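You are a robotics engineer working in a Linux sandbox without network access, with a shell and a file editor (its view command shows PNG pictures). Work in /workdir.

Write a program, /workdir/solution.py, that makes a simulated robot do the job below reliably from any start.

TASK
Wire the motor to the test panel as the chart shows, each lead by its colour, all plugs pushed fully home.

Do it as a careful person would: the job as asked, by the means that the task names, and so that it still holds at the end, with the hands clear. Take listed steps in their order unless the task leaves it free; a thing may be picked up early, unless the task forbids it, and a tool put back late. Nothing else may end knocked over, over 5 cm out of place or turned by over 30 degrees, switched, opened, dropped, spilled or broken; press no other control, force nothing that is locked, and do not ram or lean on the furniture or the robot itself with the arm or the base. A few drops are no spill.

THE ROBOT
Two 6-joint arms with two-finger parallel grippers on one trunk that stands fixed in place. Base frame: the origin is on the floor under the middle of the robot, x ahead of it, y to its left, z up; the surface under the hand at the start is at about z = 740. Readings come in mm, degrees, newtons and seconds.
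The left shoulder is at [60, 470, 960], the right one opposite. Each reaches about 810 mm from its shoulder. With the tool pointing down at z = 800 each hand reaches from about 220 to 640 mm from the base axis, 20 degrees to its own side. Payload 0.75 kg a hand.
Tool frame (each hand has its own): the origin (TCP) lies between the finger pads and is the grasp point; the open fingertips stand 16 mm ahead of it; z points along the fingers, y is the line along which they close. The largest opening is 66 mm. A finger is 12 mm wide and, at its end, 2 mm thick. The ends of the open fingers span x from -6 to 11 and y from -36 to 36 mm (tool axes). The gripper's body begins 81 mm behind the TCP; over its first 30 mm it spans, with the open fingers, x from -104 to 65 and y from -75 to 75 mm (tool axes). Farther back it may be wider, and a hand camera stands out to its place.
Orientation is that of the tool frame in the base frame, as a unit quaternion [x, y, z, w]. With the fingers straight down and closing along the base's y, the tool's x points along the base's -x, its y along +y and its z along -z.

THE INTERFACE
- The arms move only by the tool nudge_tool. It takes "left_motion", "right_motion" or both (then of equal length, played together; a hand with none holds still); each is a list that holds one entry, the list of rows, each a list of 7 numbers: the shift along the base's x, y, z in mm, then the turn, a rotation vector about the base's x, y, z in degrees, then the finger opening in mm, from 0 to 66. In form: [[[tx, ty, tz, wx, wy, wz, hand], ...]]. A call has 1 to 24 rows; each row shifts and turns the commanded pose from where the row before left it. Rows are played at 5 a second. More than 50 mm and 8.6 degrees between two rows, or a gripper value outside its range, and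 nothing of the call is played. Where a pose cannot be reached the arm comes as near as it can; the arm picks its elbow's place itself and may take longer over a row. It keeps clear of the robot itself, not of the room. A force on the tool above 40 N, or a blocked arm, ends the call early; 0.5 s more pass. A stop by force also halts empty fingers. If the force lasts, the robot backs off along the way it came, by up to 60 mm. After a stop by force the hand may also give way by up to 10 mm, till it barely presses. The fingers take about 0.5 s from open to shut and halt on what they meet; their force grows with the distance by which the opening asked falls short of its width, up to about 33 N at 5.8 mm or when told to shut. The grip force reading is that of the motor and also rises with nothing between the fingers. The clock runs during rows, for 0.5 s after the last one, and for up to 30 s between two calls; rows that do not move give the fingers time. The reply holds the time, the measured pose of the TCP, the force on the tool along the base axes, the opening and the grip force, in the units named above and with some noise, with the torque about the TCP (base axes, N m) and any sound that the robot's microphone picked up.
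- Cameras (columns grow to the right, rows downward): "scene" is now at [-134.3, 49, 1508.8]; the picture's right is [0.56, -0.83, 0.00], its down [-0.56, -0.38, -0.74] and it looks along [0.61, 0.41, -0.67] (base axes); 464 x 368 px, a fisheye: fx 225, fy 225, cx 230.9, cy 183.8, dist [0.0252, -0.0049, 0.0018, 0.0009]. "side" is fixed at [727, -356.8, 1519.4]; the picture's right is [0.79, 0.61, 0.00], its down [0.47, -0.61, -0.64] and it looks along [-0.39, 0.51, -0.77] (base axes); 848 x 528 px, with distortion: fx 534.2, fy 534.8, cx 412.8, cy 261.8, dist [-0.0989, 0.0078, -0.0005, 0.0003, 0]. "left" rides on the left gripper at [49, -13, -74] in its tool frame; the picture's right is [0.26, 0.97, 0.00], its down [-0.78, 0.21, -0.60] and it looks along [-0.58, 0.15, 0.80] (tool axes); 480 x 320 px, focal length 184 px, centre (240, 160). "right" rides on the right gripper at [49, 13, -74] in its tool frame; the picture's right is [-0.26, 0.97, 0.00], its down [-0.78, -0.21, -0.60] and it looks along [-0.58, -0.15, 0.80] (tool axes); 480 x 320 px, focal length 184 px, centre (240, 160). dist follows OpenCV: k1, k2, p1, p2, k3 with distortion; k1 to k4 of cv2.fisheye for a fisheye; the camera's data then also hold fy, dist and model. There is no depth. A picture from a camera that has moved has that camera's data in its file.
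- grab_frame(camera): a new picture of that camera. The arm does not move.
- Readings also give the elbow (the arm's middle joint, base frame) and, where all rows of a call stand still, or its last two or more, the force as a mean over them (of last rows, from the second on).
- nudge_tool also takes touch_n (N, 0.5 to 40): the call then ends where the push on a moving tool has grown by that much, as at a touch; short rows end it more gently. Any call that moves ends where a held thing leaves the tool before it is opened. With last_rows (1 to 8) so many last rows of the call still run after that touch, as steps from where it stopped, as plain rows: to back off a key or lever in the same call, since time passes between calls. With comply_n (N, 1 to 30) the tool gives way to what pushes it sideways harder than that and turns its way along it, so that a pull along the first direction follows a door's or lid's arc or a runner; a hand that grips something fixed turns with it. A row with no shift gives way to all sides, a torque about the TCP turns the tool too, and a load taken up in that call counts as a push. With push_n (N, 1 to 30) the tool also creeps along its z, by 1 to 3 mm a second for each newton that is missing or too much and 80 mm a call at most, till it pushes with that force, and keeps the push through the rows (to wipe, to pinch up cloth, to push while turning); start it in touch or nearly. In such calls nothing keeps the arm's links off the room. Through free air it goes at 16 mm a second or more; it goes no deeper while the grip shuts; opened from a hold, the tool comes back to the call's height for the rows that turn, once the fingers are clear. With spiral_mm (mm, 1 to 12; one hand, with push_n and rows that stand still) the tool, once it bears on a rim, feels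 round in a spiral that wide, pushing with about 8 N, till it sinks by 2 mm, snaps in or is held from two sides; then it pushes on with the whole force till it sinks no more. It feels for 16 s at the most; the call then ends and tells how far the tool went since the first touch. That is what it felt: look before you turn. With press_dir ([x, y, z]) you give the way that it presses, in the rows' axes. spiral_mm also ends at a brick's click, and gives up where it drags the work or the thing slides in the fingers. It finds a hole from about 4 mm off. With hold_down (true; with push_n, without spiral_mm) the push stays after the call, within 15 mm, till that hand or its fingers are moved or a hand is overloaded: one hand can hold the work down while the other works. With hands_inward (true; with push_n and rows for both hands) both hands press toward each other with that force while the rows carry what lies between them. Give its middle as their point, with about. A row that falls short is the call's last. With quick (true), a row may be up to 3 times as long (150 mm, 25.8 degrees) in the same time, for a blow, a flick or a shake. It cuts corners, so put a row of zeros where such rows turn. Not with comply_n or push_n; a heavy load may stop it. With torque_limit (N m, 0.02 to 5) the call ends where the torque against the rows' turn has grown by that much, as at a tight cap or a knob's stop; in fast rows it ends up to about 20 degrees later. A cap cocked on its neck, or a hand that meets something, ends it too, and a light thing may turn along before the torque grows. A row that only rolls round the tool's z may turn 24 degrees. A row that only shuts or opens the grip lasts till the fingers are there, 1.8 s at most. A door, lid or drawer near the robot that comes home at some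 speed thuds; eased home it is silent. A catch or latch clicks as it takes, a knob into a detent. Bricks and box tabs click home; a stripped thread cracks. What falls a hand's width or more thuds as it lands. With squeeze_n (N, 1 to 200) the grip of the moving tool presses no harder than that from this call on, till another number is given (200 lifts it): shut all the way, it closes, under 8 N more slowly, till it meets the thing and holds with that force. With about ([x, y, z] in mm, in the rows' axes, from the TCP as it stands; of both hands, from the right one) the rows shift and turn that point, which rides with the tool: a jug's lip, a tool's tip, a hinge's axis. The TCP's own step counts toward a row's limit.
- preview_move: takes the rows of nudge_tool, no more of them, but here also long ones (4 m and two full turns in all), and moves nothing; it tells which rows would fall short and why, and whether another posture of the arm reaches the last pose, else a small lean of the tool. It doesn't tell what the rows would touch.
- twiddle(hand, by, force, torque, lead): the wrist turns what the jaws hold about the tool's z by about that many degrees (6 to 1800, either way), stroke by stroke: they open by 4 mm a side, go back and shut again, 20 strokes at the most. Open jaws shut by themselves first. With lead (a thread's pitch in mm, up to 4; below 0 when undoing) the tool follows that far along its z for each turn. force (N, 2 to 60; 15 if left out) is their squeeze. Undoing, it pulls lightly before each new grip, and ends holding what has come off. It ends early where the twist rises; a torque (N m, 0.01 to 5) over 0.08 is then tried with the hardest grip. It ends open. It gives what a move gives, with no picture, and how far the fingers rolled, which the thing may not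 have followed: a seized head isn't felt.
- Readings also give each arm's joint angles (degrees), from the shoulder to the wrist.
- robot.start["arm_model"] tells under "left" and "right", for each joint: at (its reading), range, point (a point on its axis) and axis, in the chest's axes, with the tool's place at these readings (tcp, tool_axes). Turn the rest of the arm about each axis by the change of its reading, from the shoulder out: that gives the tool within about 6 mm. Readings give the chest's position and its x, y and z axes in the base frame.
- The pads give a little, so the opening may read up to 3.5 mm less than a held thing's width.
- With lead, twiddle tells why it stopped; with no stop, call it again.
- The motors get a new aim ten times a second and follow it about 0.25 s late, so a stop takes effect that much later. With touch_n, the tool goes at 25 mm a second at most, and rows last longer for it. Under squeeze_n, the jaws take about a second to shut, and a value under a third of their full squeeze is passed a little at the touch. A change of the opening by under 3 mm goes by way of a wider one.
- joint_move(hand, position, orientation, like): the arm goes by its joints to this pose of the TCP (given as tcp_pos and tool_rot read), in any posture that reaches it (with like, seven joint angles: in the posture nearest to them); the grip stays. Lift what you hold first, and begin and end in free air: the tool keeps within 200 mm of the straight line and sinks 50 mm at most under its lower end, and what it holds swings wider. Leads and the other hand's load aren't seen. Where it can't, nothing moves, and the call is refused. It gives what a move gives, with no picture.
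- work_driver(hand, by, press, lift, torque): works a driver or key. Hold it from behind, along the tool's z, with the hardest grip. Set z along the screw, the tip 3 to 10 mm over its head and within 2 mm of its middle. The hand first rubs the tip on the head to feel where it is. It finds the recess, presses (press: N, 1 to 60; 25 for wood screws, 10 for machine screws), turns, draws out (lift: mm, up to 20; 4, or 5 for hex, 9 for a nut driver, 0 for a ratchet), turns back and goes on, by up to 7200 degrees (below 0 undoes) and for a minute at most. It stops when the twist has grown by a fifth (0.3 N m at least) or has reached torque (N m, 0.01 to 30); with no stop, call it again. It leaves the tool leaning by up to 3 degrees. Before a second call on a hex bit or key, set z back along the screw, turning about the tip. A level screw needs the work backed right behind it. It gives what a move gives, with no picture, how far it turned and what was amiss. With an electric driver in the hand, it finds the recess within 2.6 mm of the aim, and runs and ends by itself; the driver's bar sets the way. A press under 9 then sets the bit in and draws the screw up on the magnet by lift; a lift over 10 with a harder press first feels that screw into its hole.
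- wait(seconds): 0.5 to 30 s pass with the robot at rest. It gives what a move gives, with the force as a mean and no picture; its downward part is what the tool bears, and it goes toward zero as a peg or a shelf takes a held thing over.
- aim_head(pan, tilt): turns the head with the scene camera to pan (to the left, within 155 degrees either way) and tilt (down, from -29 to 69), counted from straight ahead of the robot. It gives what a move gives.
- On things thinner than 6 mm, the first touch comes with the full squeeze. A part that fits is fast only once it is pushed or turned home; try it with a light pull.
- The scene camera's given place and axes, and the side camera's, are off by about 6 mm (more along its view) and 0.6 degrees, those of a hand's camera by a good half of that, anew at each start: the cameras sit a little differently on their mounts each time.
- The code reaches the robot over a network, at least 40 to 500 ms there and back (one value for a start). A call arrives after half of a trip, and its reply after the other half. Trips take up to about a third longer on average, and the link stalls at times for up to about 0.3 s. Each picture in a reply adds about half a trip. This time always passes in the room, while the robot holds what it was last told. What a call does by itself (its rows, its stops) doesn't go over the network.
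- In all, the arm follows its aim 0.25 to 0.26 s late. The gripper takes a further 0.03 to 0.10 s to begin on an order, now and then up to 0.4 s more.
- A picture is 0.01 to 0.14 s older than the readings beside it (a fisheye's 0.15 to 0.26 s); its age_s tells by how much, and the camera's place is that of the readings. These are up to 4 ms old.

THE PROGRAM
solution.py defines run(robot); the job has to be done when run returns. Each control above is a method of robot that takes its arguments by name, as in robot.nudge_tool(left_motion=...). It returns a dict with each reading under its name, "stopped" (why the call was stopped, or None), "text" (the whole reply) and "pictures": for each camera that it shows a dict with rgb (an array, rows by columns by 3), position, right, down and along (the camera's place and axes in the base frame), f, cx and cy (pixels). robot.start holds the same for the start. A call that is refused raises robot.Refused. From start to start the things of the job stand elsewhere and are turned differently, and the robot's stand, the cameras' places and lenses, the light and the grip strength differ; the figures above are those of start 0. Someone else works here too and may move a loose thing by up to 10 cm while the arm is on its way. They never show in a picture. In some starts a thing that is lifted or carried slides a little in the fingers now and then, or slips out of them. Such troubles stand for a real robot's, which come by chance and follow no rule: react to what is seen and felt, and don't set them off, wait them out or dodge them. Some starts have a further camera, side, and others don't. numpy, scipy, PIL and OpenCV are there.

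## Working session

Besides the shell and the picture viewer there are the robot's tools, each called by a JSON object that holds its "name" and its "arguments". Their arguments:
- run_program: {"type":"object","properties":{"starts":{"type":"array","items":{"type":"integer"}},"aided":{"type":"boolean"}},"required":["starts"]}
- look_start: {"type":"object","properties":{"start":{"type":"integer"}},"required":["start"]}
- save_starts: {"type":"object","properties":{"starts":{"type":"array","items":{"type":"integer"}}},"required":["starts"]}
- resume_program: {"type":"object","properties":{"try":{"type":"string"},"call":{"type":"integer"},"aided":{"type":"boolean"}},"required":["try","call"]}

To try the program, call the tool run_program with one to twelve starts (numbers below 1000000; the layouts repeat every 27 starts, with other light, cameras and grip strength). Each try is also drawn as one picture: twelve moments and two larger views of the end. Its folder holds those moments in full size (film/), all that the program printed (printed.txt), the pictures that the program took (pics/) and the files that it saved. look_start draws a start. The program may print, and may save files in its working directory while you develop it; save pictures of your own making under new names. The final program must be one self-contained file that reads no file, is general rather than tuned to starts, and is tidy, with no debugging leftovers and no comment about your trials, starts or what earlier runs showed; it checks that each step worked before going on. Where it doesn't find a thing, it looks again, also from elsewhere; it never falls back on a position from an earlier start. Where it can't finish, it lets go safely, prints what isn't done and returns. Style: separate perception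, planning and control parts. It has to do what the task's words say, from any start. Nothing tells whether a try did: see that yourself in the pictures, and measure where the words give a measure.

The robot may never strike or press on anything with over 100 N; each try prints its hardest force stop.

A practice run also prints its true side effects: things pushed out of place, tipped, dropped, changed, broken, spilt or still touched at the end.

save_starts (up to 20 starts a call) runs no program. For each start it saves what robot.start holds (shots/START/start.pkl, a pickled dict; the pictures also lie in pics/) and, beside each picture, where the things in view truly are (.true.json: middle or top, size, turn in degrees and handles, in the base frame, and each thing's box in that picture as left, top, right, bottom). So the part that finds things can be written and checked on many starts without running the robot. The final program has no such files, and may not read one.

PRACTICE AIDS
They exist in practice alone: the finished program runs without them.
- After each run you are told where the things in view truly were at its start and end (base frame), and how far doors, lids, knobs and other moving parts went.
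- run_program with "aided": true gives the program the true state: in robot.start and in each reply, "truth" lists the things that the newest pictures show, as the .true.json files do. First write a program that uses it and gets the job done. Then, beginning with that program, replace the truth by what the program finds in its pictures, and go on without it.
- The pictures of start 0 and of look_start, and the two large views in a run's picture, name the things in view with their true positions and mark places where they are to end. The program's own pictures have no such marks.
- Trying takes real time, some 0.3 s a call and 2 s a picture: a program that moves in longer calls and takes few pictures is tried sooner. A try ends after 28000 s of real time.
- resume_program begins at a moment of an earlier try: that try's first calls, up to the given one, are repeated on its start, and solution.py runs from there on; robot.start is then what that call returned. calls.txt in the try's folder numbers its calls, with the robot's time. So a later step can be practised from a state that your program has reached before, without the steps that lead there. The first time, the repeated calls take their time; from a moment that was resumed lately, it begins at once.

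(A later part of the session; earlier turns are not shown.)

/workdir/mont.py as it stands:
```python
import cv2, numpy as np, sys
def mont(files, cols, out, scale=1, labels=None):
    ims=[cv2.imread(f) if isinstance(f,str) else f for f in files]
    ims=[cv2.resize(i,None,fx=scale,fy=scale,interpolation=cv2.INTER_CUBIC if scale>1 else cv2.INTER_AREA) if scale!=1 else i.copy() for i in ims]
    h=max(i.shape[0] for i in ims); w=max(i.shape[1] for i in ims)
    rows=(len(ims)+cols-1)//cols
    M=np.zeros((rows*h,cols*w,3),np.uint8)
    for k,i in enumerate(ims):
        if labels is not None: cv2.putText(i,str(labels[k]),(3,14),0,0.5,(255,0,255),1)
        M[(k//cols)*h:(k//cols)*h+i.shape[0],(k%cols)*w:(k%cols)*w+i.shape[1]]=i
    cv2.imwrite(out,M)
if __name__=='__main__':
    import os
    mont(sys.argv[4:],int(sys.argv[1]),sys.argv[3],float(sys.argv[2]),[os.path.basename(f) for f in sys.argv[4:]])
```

View /workdir/tmp/a.png

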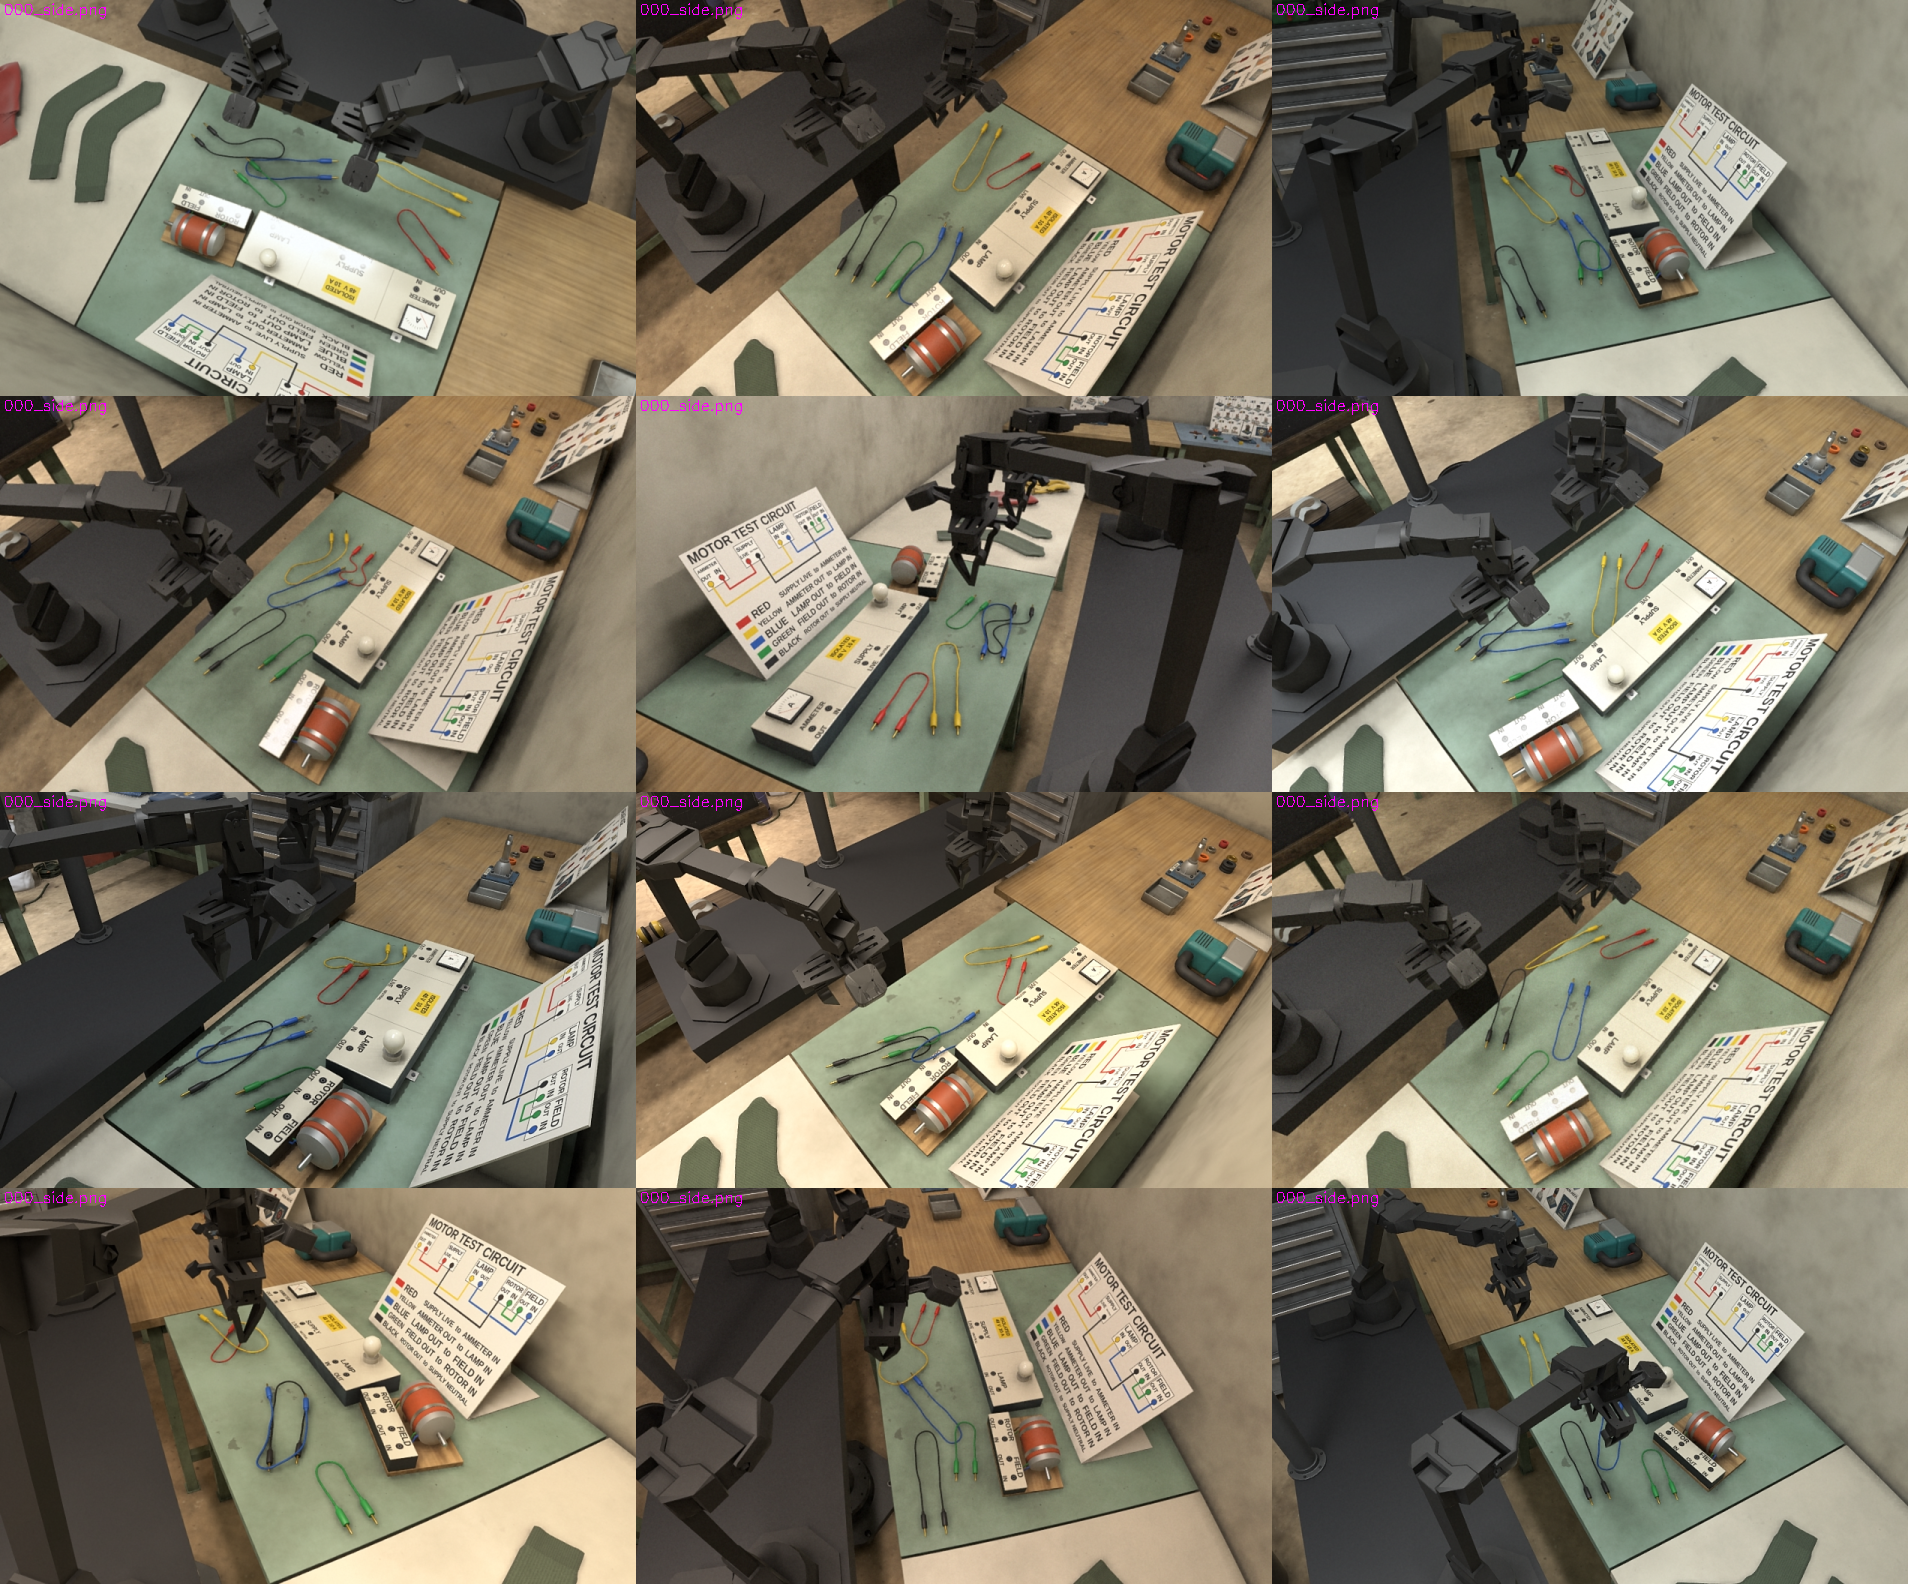

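View /workdir/tmp/b.png

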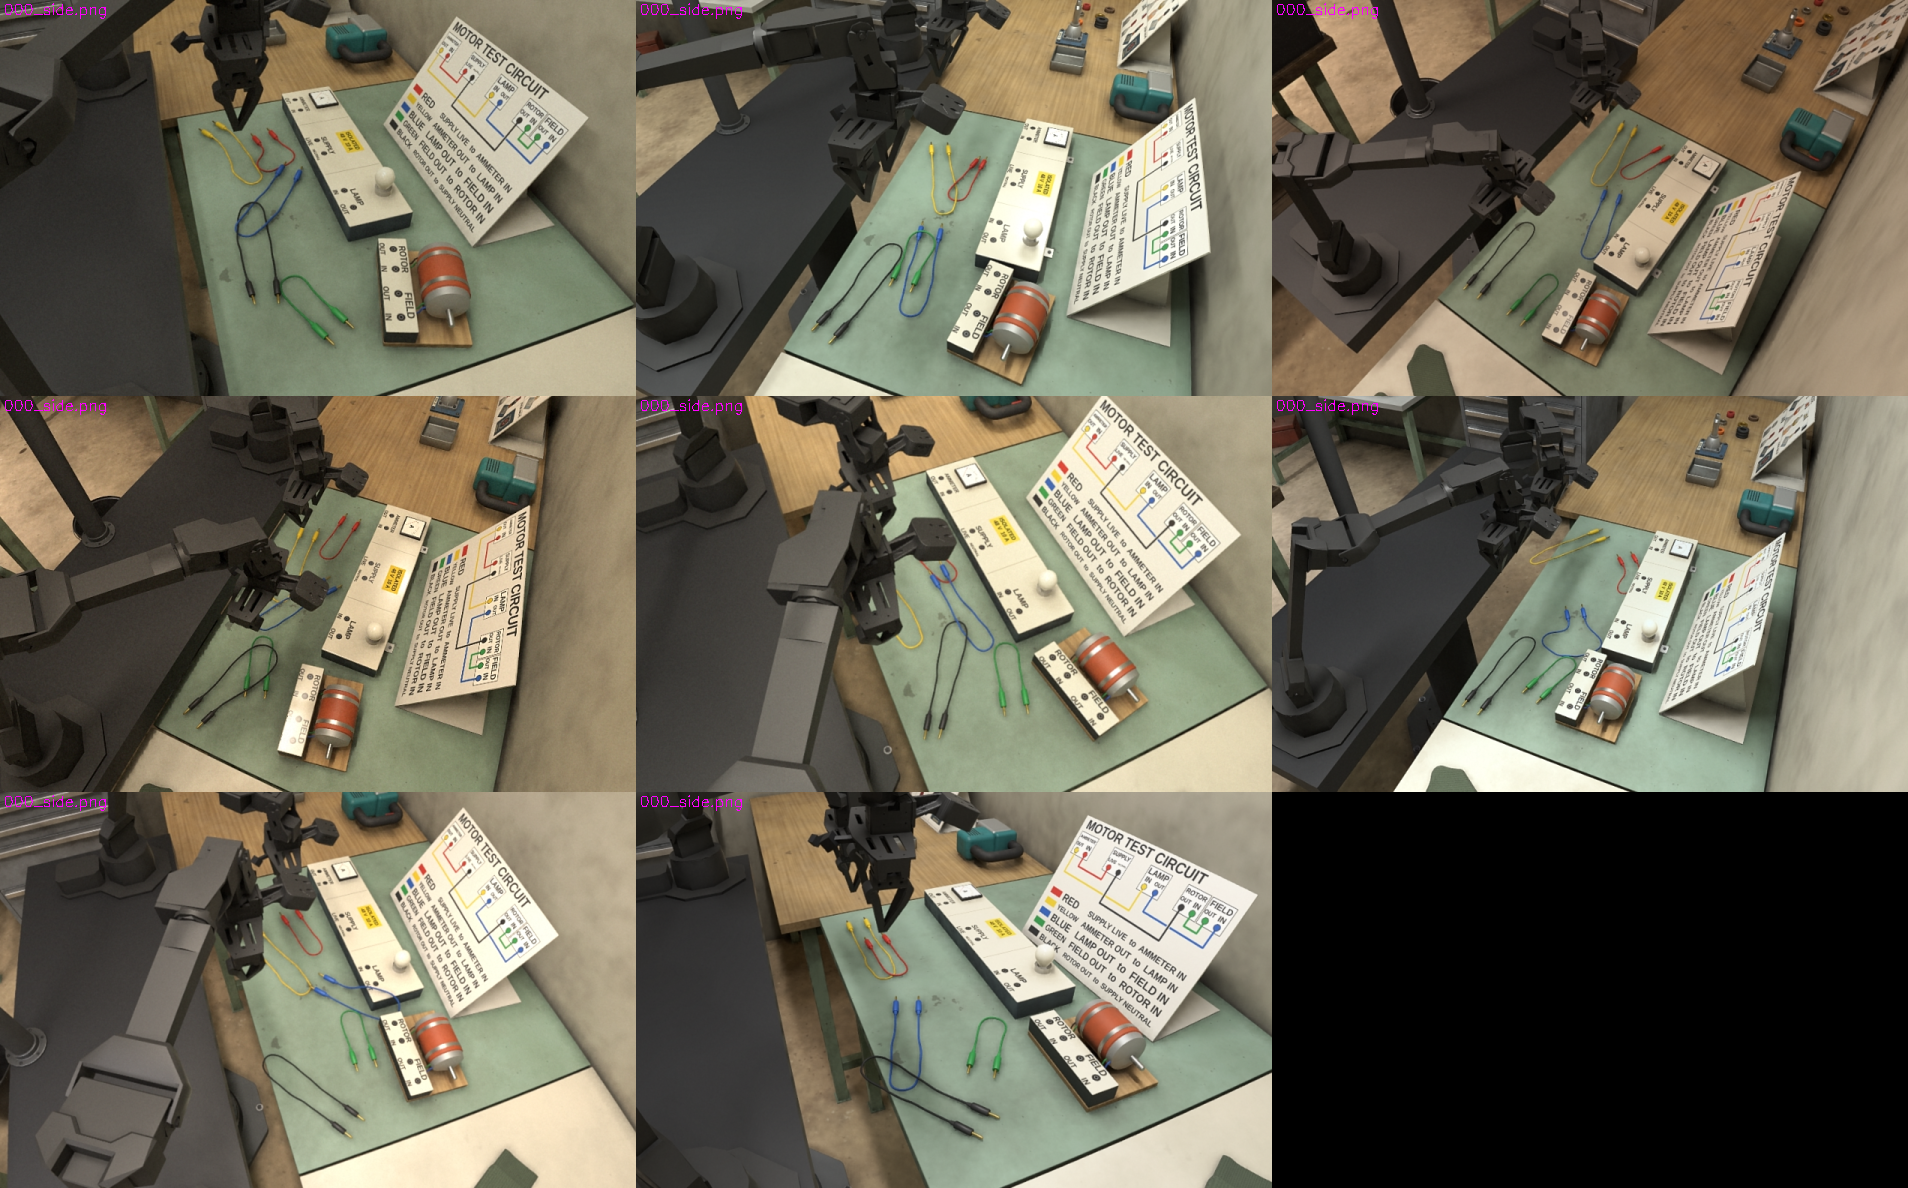

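```bash
cd /workdir; python3 mont.py 4 1 tmp/a.png shots/{0,1,2,3,4,5,6,7}/pics/000_{left,right}.png; python3 mont.py 4 1 tmp/b.png shots/{0,1,2,3,4,5,6,7,8,9,10,11}/pics/000_scene.png; for s in 1 2 3 4; do cat shots/$s/pics/000_left.json shots/$s/pics/000_scene.json; echo; done
```

```text
{"position": [274.1, 253.0, 1170.9], "right": [-0.2557, 0.9667, 0.0067], "down": [0.7805, 0.2023, 0.5915], "along": [0.5704, 0.1564, -0.8063], "f": 184.0, "cx": 240.0, "cy": 160.0, "age_s": 0.035}{"position": [-126.9, -5.7, 1496.9], "right": [-0.0716, -0.9974, 0.0], "down": [-0.7693, 0.0552, -0.6365], "along": [0.6349, -0.0456, -0.7712], "f": 225.0, "cx": 230.9, "cy": 183.8, "fy": 225.0, "dist": [0.0252, -0.0049, 0.0018, 0.0009], "model": "fisheye", "age_s": 0.181}
{"position": [280.8, 118.0, 1100.7], "right": [-0.2544, 0.967, 0.01], "down": [0.7814, 0.1994, 0.5913], "along": [0.5698, 0.1583, -0.8063], "f": 184.0, "cx": 240.0, "cy": 160.0, "age_s": 0.033}{"position": [-128.5, 13.5, 1496.0], "right": [0.1691, -0.9856, 0.0], "down": [-0.7678, -0.1318, -0.6269], "along": [0.6179, 0.106, -0.7791], "f": 225.0, "cx": 230.9, "cy": 183.8, "fy": 225.0, "dist": [0.0252, -0.0049, 0.0018, 0.0009], "model": "fisheye", "age_s": 0.198}
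{"position": [299.3, 55.5, 1049.9], "right": [-0.2534, 0.9673, 0.0127], "down": [0.7823, 0.1972, 0.5908], "along": [0.5691, 0.1597, -0.8067], "f": 184.0, "cx": 240.0, "cy": 160.0, "age_s": 0.049}{"position": [-113.5, -11.5, 1524.2], "right": [-0.1226, -0.9925, 0.0], "down": [-0.5367, 0.0663, -0.8411], "along": [0.8348, -0.1031, -0.5408], "f": 225.0, "cx": 230.9, "cy": 183.8, "fy": 225.0, "dist": [0.0252, -0.0049, 0.0018, 0.0009], "model": "fisheye", "age_s": 0.215}
{"position": [291.4, 87.0, 1088.6], "right": [-0.2527, 0.9675, 0.0113], "down": [0.782, 0.1974, 0.5912], "along": [0.5696, 0.1583, -0.8065], "f": 184.0, "cx": 240.0, "cy": 160.0, "age_s": 0.101}{"position": [-148.1, -24.1, 1479.1], "right": [-0.3788, -0.9255, 0.0], "down": [-0.8363, 0.3423, -0.4283], "along": [0.3963, -0.1622, -0.9037], "f": 225.0, "cx": 230.9, "cy": 183.8, "fy": 225.0, "dist": [0.0252, -0.0049, 0.0018, 0.0009], "model": "fisheye", "age_s": 0.198}
```

View /workdir/tmp/a.png

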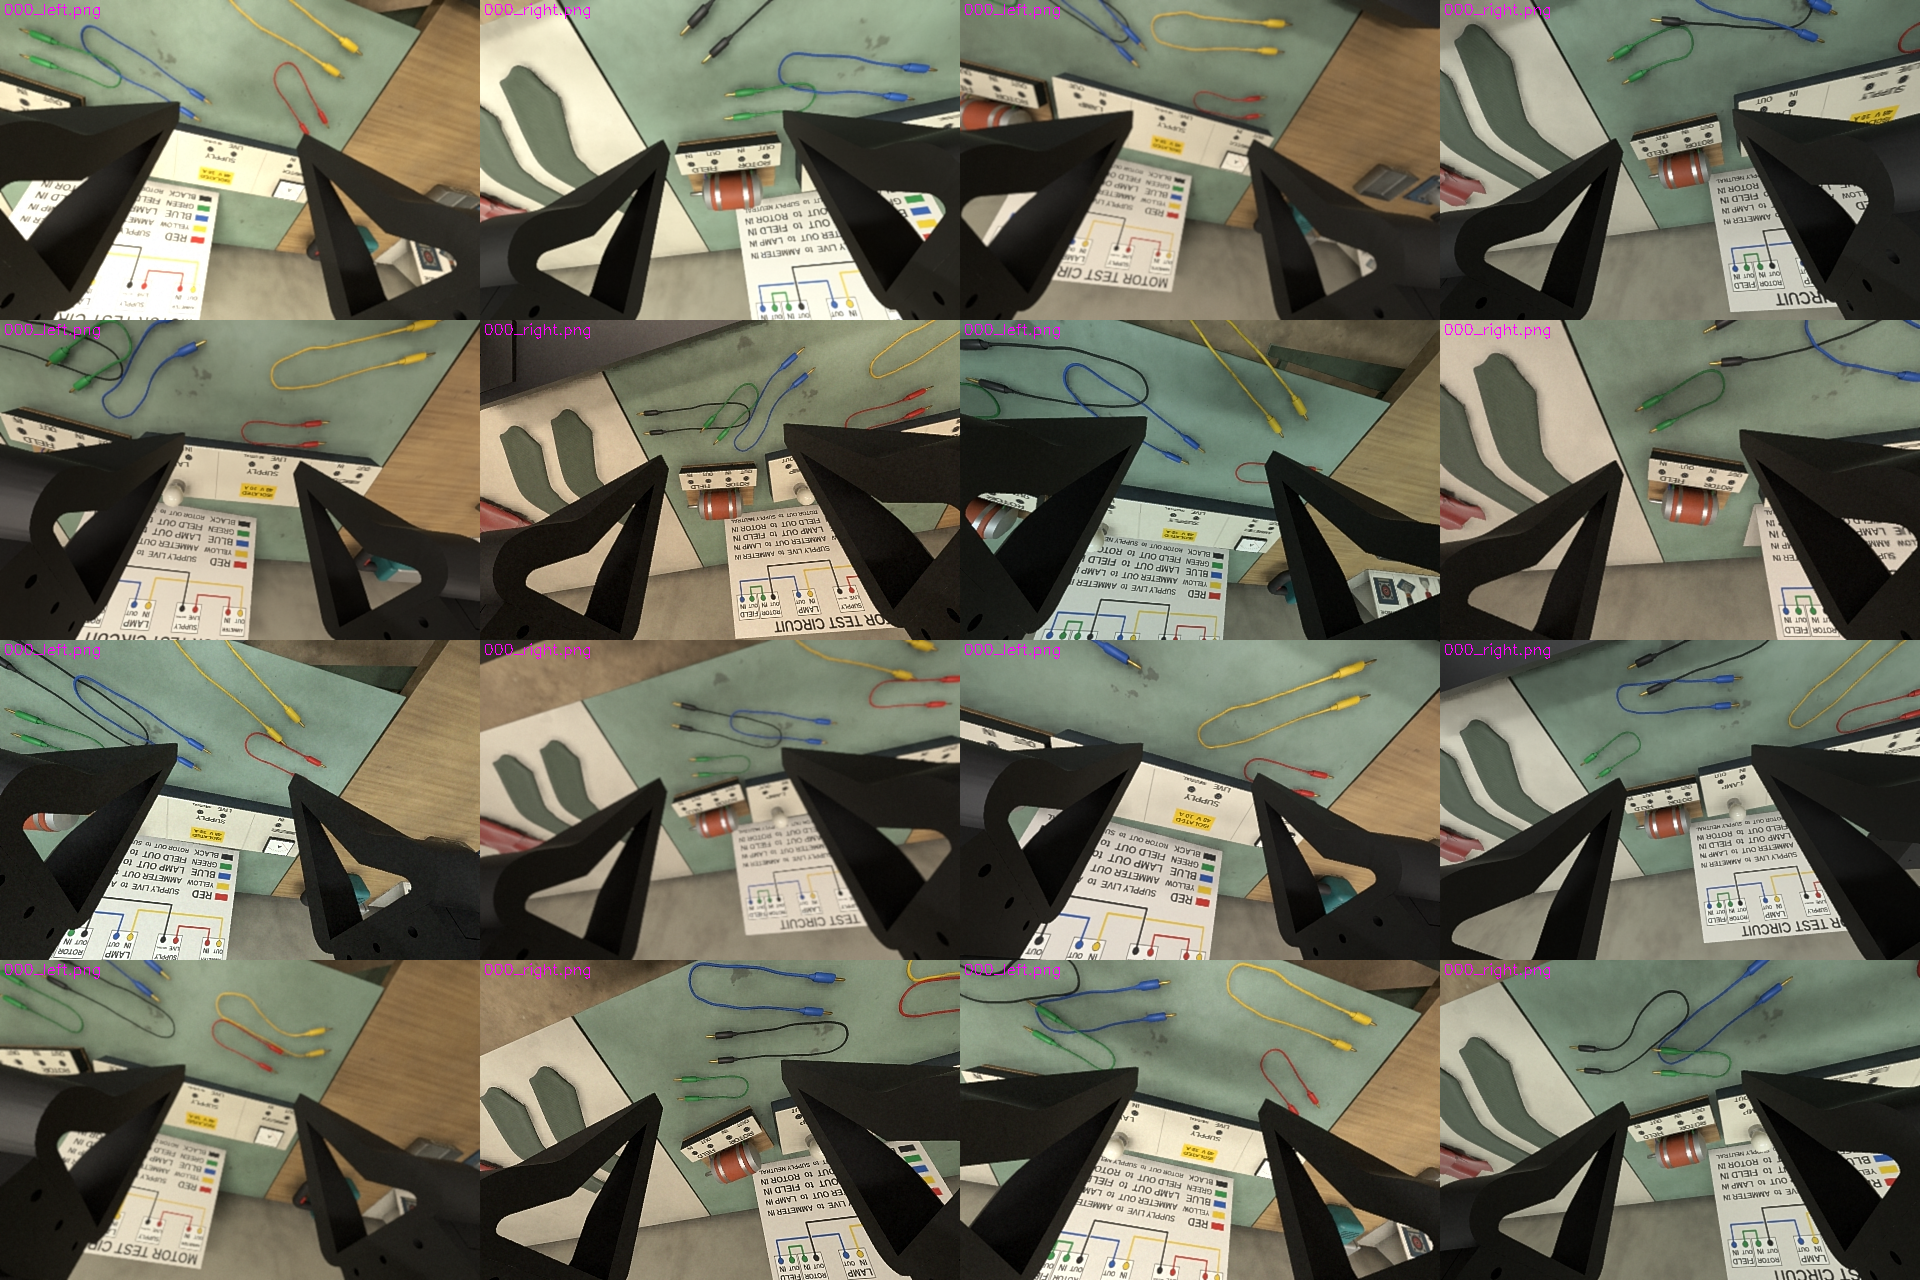

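View /workdir/tmp/b.png

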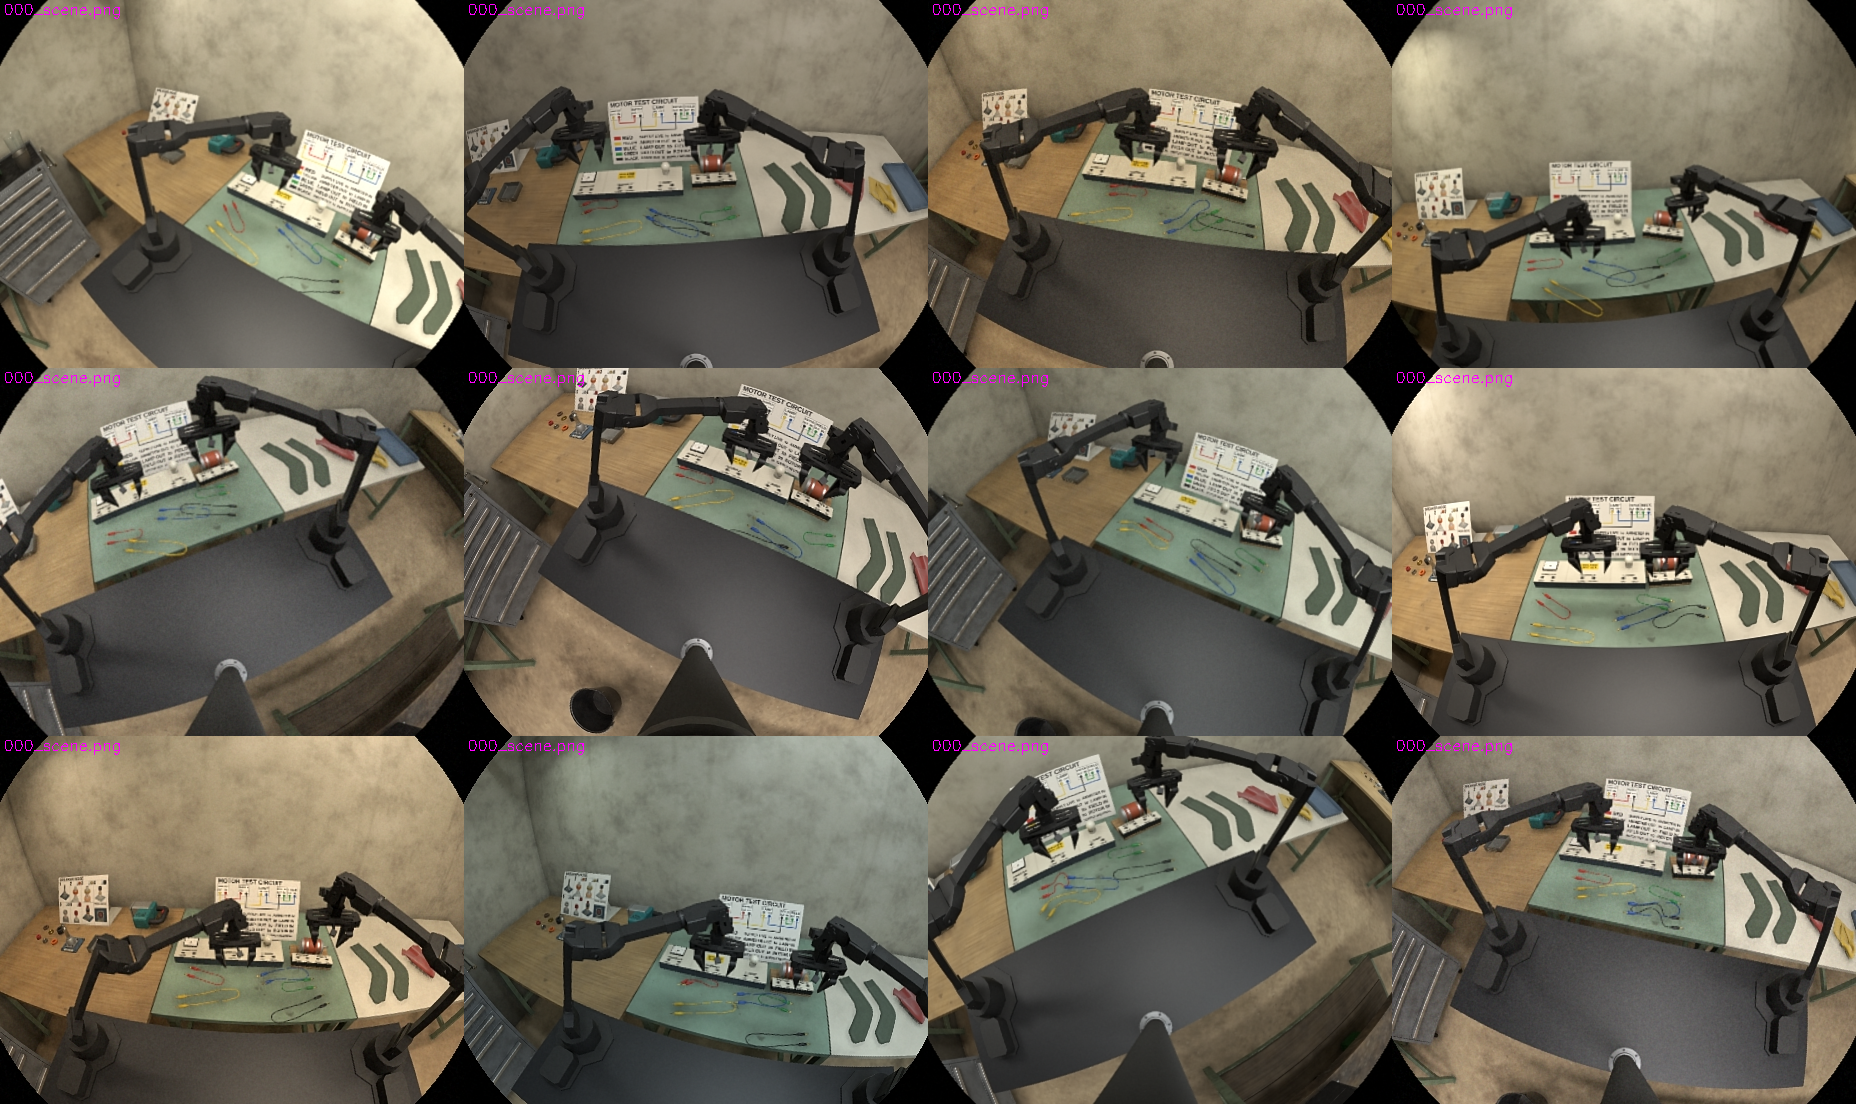

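```bash
cd /workdir; mkdir -p dev; cat > dev/base.py <<'E'
import time, pickle
import numpy as np, cv2
from scipy.spatial.transform import Rotation as Rot
SIDE={'left':1.0,'right':-1.0}
UP=np.array([0,0,1.0])
L1,L2,L3,OFF=305.94,300.0,199.8,np.degrees(np.arctan2(60,300))
def Rz(a): return Rot.from_euler('z',a,degrees=True).as_matrix()
def Ry(a): return Rot.from_euler('y',a,degrees=True).as_matrix()
def Rx(a): return Rot.from_euler('x',a,degrees=True).as_matrix()
def shoulder(h): return np.array([60,470*SIDE[h],960.0])
LO=np.array([-175,-104,2,-175,-105,-175.]);HI=np.array([175,70,178,175,126,175.])
def fk(h,q):
    s=-SIDE[h]
    R1=Rz(s*q[0]); e=shoulder(h)+R1@Ry(q[1]+OFF)@UP*L1
    R3=R1@Ry(q[1]+q[2]); w=e+R3@UP*L2
    R=R3@Rz(s*q[3])@Ry(q[4])@Rz(s*q[5])
    return w+R@UP*L3,R
def wrap(a): return (a+180)%360-180
def ik(h,p,R):
    s=-SIDE[h]; w=p-R[:,2]*L3-shoulder(h); r=np.hypot(w[0],w[1]); d=np.linalg.norm(w)
    if d>L1+L2-0.01: return []
    az=np.degrees(np.arctan2(w[1],w[0])); el=np.degrees(np.arctan2(r,w[2]))
    a=np.degrees(np.arccos((L1*L1+d*d-L2*L2)/(2*L1*d))); b=np.degrees(np.arccos((L2*L2+d*d-L1*L1)/(2*L2*d)))
    q1=el-a-OFF; q2=el+b-q1
    M=(Rz(az)@Ry(q1+q2)).T@R
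    q4=np.degrees(np.arccos(np.clip(M[2,2],-1,1))); q3=np.degrees(np.arctan2(M[1,2],M[0,2])); q5=np.degrees(np.arctan2(M[2,1],-M[2,0]))
    return [np.array([s*az,q1,q2,s*q3,q4,s*q5]),np.array([s*az,q1,q2,wrap(s*q3+180),-q4,wrap(s*q5+180)])]
def margin(q): return min((q-LO).min(),(HI-q).min())
def tool(az,tilt):
    """az: heading of tool x when upright; tilt>0 lifts tool x (fingers point toward az)"""
    return Rz(az)@Ry(-tilt)@np.diag([1.,-1,-1])
class Bot:
    def __init__(s,robot):
        s.r=robot; s.last=robot.start; s.log=[('start',{},robot.start)]
        s.cmd={h:s.pose(h) for h in SIDE}; s.w={h:robot.start[h+'_width'] for h in SIDE}
    def pose(s,h): return np.array(s.last[h+'_tcp_pos'],float),Rot.from_quat(s.last[h+'_tool_rot']).as_matrix()
    def q(s,h): return np.delete(np.array(s.last[h+'_joint angles'],float),2)
    def call(s,name,**k):
        t=time.time(); r=getattr(s.r,name)(**k); r['wall']=time.time()-t
        s.log.append((name,k,r))
        if 'left_tcp_pos' in r or 'right_tcp_pos' in r: s.last={**s.last,**r}
        return r
    def pic(s,c): return s.call('grab_frame',camera=c)
    def play(s,h,poses,width=None,**k):
        if width is not None: s.w[h]=width
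        rows=[];p0,R0=s.cmd[h]
        for p,R in poses:
            rows.append([*map(float,p-p0),*map(float,Rot.from_matrix(R@R0.T).as_rotvec(degrees=True)),float(s.w[h])]); p0,R0=p,R
        for i in range(0,len(rows),24):
            r=s.call('nudge_tool',**{h+'_motion':[rows[i:i+24]]},**k)
            if r['stopped']: break
        s.cmd[h]=(p0,R0)
        s.report(h,r)
        if r['stopped']: s.cmd[h]=s.pose(h)
        return r
    def report(s,h,r):
        p,R=s.pose(h); p0,R0=s.cmd[h]
        print(len(s.log)-1,h,'t',r['clock'],'wall %.1f'%r['wall'],'p',p,'err',np.round(p-p0,1),np.round(Rot.from_matrix(R@R0.T).as_rotvec(degrees=True),1),'F',r[h+'_force'],'w',r[h+'_width'],r[h+'_grasp_force'],'q',s.q(h),r['stopped'] or '',list(r['pictures']))
    def line(s,h,p,R=None,step=30,rest=0,**k):
        p0,R0=s.cmd[h]; R=R0 if R is None else R; p=np.array(p,float)
        v=Rot.from_matrix(R@R0.T).as_rotvec(); n=int(max(1,np.ceil(np.linalg.norm(p-p0)/step),np.ceil(np.degrees(np.linalg.norm(v))/8)))
        return s.play(h,[(p0+(p-p0)*t,Rot.from_rotvec(v*t).as_matrix()@R0) for t in list(np.arange(1,n+1)/n)+[1]*rest],**k)
    def jmove(s,h,p,R,rest=0,**k):
        p=np.array(p,float); qn=s.q(h); q0=min(ik(h,*s.cmd[h]),key=lambda q:np.abs(q-qn).sum())
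        q1=min([q for q in ik(h,p,R) if margin(q)>2],key=lambda q:np.abs(q-q0).sum())
        n=1
        while True:
            P=[s.cmd[h]]+[fk(h,q0+(q1-q0)*t) for t in np.arange(1,n+1)/n]
            if np.abs(q1-q0).max()/n<12 and all(np.linalg.norm(a[0]-b[0])<40 and Rot.from_matrix(a[1]@b[1].T).magnitude()<np.radians(8.3) for a,b in zip(P,P[1:])): break
            n+=1
        return s.play(h,P[1:]+P[-1:]*rest,**k)
    def save(s): pickle.dump(s.log,open('log.pkl','wb'))
E
cat > dev/e1.py <<'E'
def run(robot):
    b=Bot(robot)
    try:
        for h in SIDE: print(fk(h,b.q(h)),b.pose(h),ik(h,*b.pose(h)))
        r=b.jmove('left',[380,400,900],tool(180,35)); print(r['text']); print(r.keys())
        r=b.pic('left'); print(r['text'],r['wall'],r.keys())
        r=b.jmove('right',[380,-150,900],tool(180,35))
        b.pic('right')
        r=b.call('aim_head',pan=5,tilt=52); print(r['text'],r['wall'],list(r['pictures']))
        b.jmove('left',[440,420,860],tool(180,0)); b.pic('left')
        b.jmove('left',[440,260,860],tool(180,0),width=0); b.pic('left')
        b.jmove('left',[440,260,860],tool(180,-55),width=12); b.pic('left')
        b.jmove('right',[440,-130,860],tool(180,0)); b.pic('right')
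        b.jmove('right',[430,40,860],tool(200,-20),width=30); b.pic('right')
        b.jmove('right',[430,-130,860],tool(180,-55),width=12); b.pic('right')
        b.pic('side')
        for d in ([1,0,0],[1,0,0],[1,0,0],[1,0,0],[-1,0,0],[-1,0,0],[-1,0,0],[-1,0,0],[0,1,0],[0,1,0],[0,1,0],[0,1,0],[0,-2,0],[0,-2,0],[0,-2,0],[0,0,2],[0,0,2],[0,0,2],[0,0,-2],[0,0,-2],[0,0,-2]):
            b.line('right',b.cmd['right'][0]+d)
        b.line('right',b.cmd['right'][0],rest=10)
    finally: b.save()
E
cat dev/base.py dev/e1.py > solution.py
```

```text
(no output)
```

{"name": "run_program", "arguments": {"starts": [0], "aided": true}}

```text
start 0: the program ran to its end; ended at 37 s after 40 calls; force stops 0; side effects: none; picture: runs/003_start0/film.png
truly, at the start (base frame, mm): red test lead middle [364.0, 362.0, 743.0]; red plug middle [401.0, 448.0, 746.0], turned 142.0 degrees; red plug middle [436.0, 421.0, 746.0], turned -32.0 degrees; yellow test lead middle [261.0, 289.0, 742.0]; yellow plug middle [269.0, 426.0, 746.0], turned 167.0 degrees; yellow plug middle [312.0, 417.0, 746.0], turned -12.0 degrees; blue test lead middle [400.0, 63.0, 743.0]; blue plug middle [420.0, 184.0, 746.0], turned -19.0 degrees; blue plug middle [461.0, 169.0, 746.0], turned -22.0 degrees; green test lead middle [422.0, -7.0, 744.0]; green plug middle [391.0, -81.0, 746.0], turned -34.0 degrees; green plug middle [432.0, -93.0, 746.0], turned -6.0 degrees; black test lead middle [250.0, 5.0, 742.0]; black plug middle [282.0, -123.0, 746.0], turned -156.0 degrees; black plug middle [323.0, -105.0, 746.0], turned -156.0 degrees; rewound motor middle [537.0, -132.0, 785.0], turned -96.0 degrees
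truly, at the end (base frame, mm): red test lead middle [364.0, 362.0, 743.0]; red plug middle [401.0, 448.0, 746.0], turned 142.0 degrees; red plug middle [436.0, 421.0, 746.0], turned -32.0 degrees; yellow test lead middle [261.0, 289.0, 742.0]; blue test lead middle [400.0, 63.0, 743.0]; blue plug middle [420.0, 184.0, 746.0], turned -19.0 degrees; blue plug middle [461.0, 169.0, 746.0], turned -22.0 degrees; green test lead middle [422.0, -7.0, 744.0]; green plug middle [391.0, -81.0, 746.0], turned -34.0 degrees; green plug middle [432.0, -93.0, 746.0], turned -6.0 degrees; black test lead middle [250.0, 5.0, 742.0]; black plug middle [282.0, -123.0, 746.0], turned -156.0 degrees; rewound motor middle [537.0, -132.0, 785.0], turned -96.0 degrees; green work sock middle [453.0, -451.0, 743.0], its own corners (two of the hem, then the upper outer ends) [[269.0, -398.0, 746.0], [450.0, -540.0, 742.0], [655.0, -447.0, 744.0], [619.0, -376.0, 747.0]], the middle of its top edge [426.0, -436.0, 743.0], 100% lying open; wiring chart middle [764.0, 63.0, 873.0], turned -90.0 degrees
.4] w 12.0 0.1 q [ 58.4  29.2 109.5 -84.5  44.2 124.4]  []
26 right t 24.3 wall 1.3 p [ 429.  -132.3  851. ] err [-1.  -2.3 -9. ] [-1.2  0.6  0.9] F [3.7, 4.7, -3.9] w 12.0 0.0 q [ 58.5  29.2 109.6 -84.5  44.2 124.4]  []
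27 right t 25.1 wall 0.6 p [ 428.3 -132.1  851. ] err [-1.7 -3.1 -9. ] [-1.2  0.7  0.9] F [3.0, 2.1, -3.9] w 12.0 0.0 q [ 58.6  29.1 109.6 -84.4  44.2 124.4]  []
28 right t 25.9 wall 0.7 p [ 428.3 -132.   851.2] err [-1.7 -4.  -8.8] [-1.2  0.7  0.9] F [2.3, 2.7, -3.7] w 12.0 0.1 q [ 58.6  29.1 109.6 -84.4  44.2 124.4]  []
29 right t 26.7 wall 0.7 p [ 428.2 -132.1  851.2] err [-1.8 -5.1 -8.8] [-1.2  0.7  0.8] F [1.9, 1.5, -3.9] w 12.0 0.1 q [ 58.6  29.1 109.6 -84.3  44.2 124.4]  []
30 right t 27.4 wall 0.7 p [ 427.5 -131.5  851.2] err [-2.5 -5.5 -8.8] [-1.2  0.7  0.8] F [-0.4, -0.6, -3.1] w 12.0 0.1 q [ 58.7  29.1 109.6 -84.1  44.2 124.3]  []
31 right t 28.3 wall 0.7 p [ 427.5 -131.4  851.5] err [-2.5 -3.4 -8.5] [-1.2  0.7  0.9] F [1.8, 2.6, -3.1] w 12.0 0.0 q [ 58.7  29.1 109.5 -84.1  44.2 124.3]  []
32 right t 29.0 wall 0.7 p [ 427.8 -131.5  851.8] err [-2.2 -1.5 -8.2] [-1.2  0.7  0.8] F [4.3, 6.5, -4.4] w 12.0 0.1 q [ 58.7  29.  109.6 -84.4  44.2 124.4]  []
33 right t 29.8 wall 1.4 p [ 427.9 -132.8  851.2] err [-2.1 -0.8 -8.8] [-1.2  0.6  0.9] F [4.1, 7.6, -4.2] w 12.0 0.0 q [ 58.6  29.  109.9 -84.7  44.2 124.7]  []
34 right t 30.6 wall 0.7 p [ 427.9 -133.2  851.5] err [ -2.1  -1.2 -10.5] [-1.4  0.6  1. ] F [3.3, 6.2, -6.2] w 12.0 0.0 q [ 58.6  28.9 109.9 -84.7  44.2 124.6]  []
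35 right t 31.4 wall 0.7 p [ 427.7 -133.4  853.2] err [ -2.3  -1.4 -10.8] [-1.4  0.6  1. ] F [3.3, 7.3, -4.8] w 12.0 0.0 q [ 58.6  28.7 110.  -84.4  44.2 124.3]  []
36 right t 32.2 wall 0.7 p [ 427.6 -133.5  855.4] err [ -2.4  -1.5 -10.6] [-1.2  0.6  0.9] F [4.4, 5.3, -5.5] w 12.0 0.0 q [ 58.6  28.3 110.  -84.   44.2 123.8]  []
37 right t 33.0 wall 1.0 p [ 427.6 -133.6  855.5] err [-2.4 -1.6 -8.5] [-1.2  0.7  0.8] F [3.7, 5.9, -4.7] w 12.0 0.1 q [ 58.6  28.3 110.  -84.   44.2 123.9]  []
38 right t 33.8 wall 0.7 p [ 428.2 -133.5  856.3] err [-1.8 -1.5 -5.7] [-1.1  0.5  0.9] F [3.2, 4.8, -2.5] w 12.0 0.0 q [ 58.6  28.2 110.1 -84.4  44.2 124.2]  []
39 right t 34.6 wall 0.8 p [ 428.6 -133.1  856.9] err [-1.4 -1.1 -3.1] [-0.8  0.3  0.9] F [1.5, 4.6, -2.1] w 12.0 0.1 q [ 58.5  28.2 110.1 -84.7  44.2 124.7]  []
40 right t 37.4 wall 2.7 p [ 428.5 -133.4  856.8] err [-1.5 -1.4 -3.2] [-0.8  0.3  0.9] F [1.8, 2.8, -1.6] w 12.0 0.0 q [ 58.5  28.2 110.2 -84.8  44.2 124.7]  []
```

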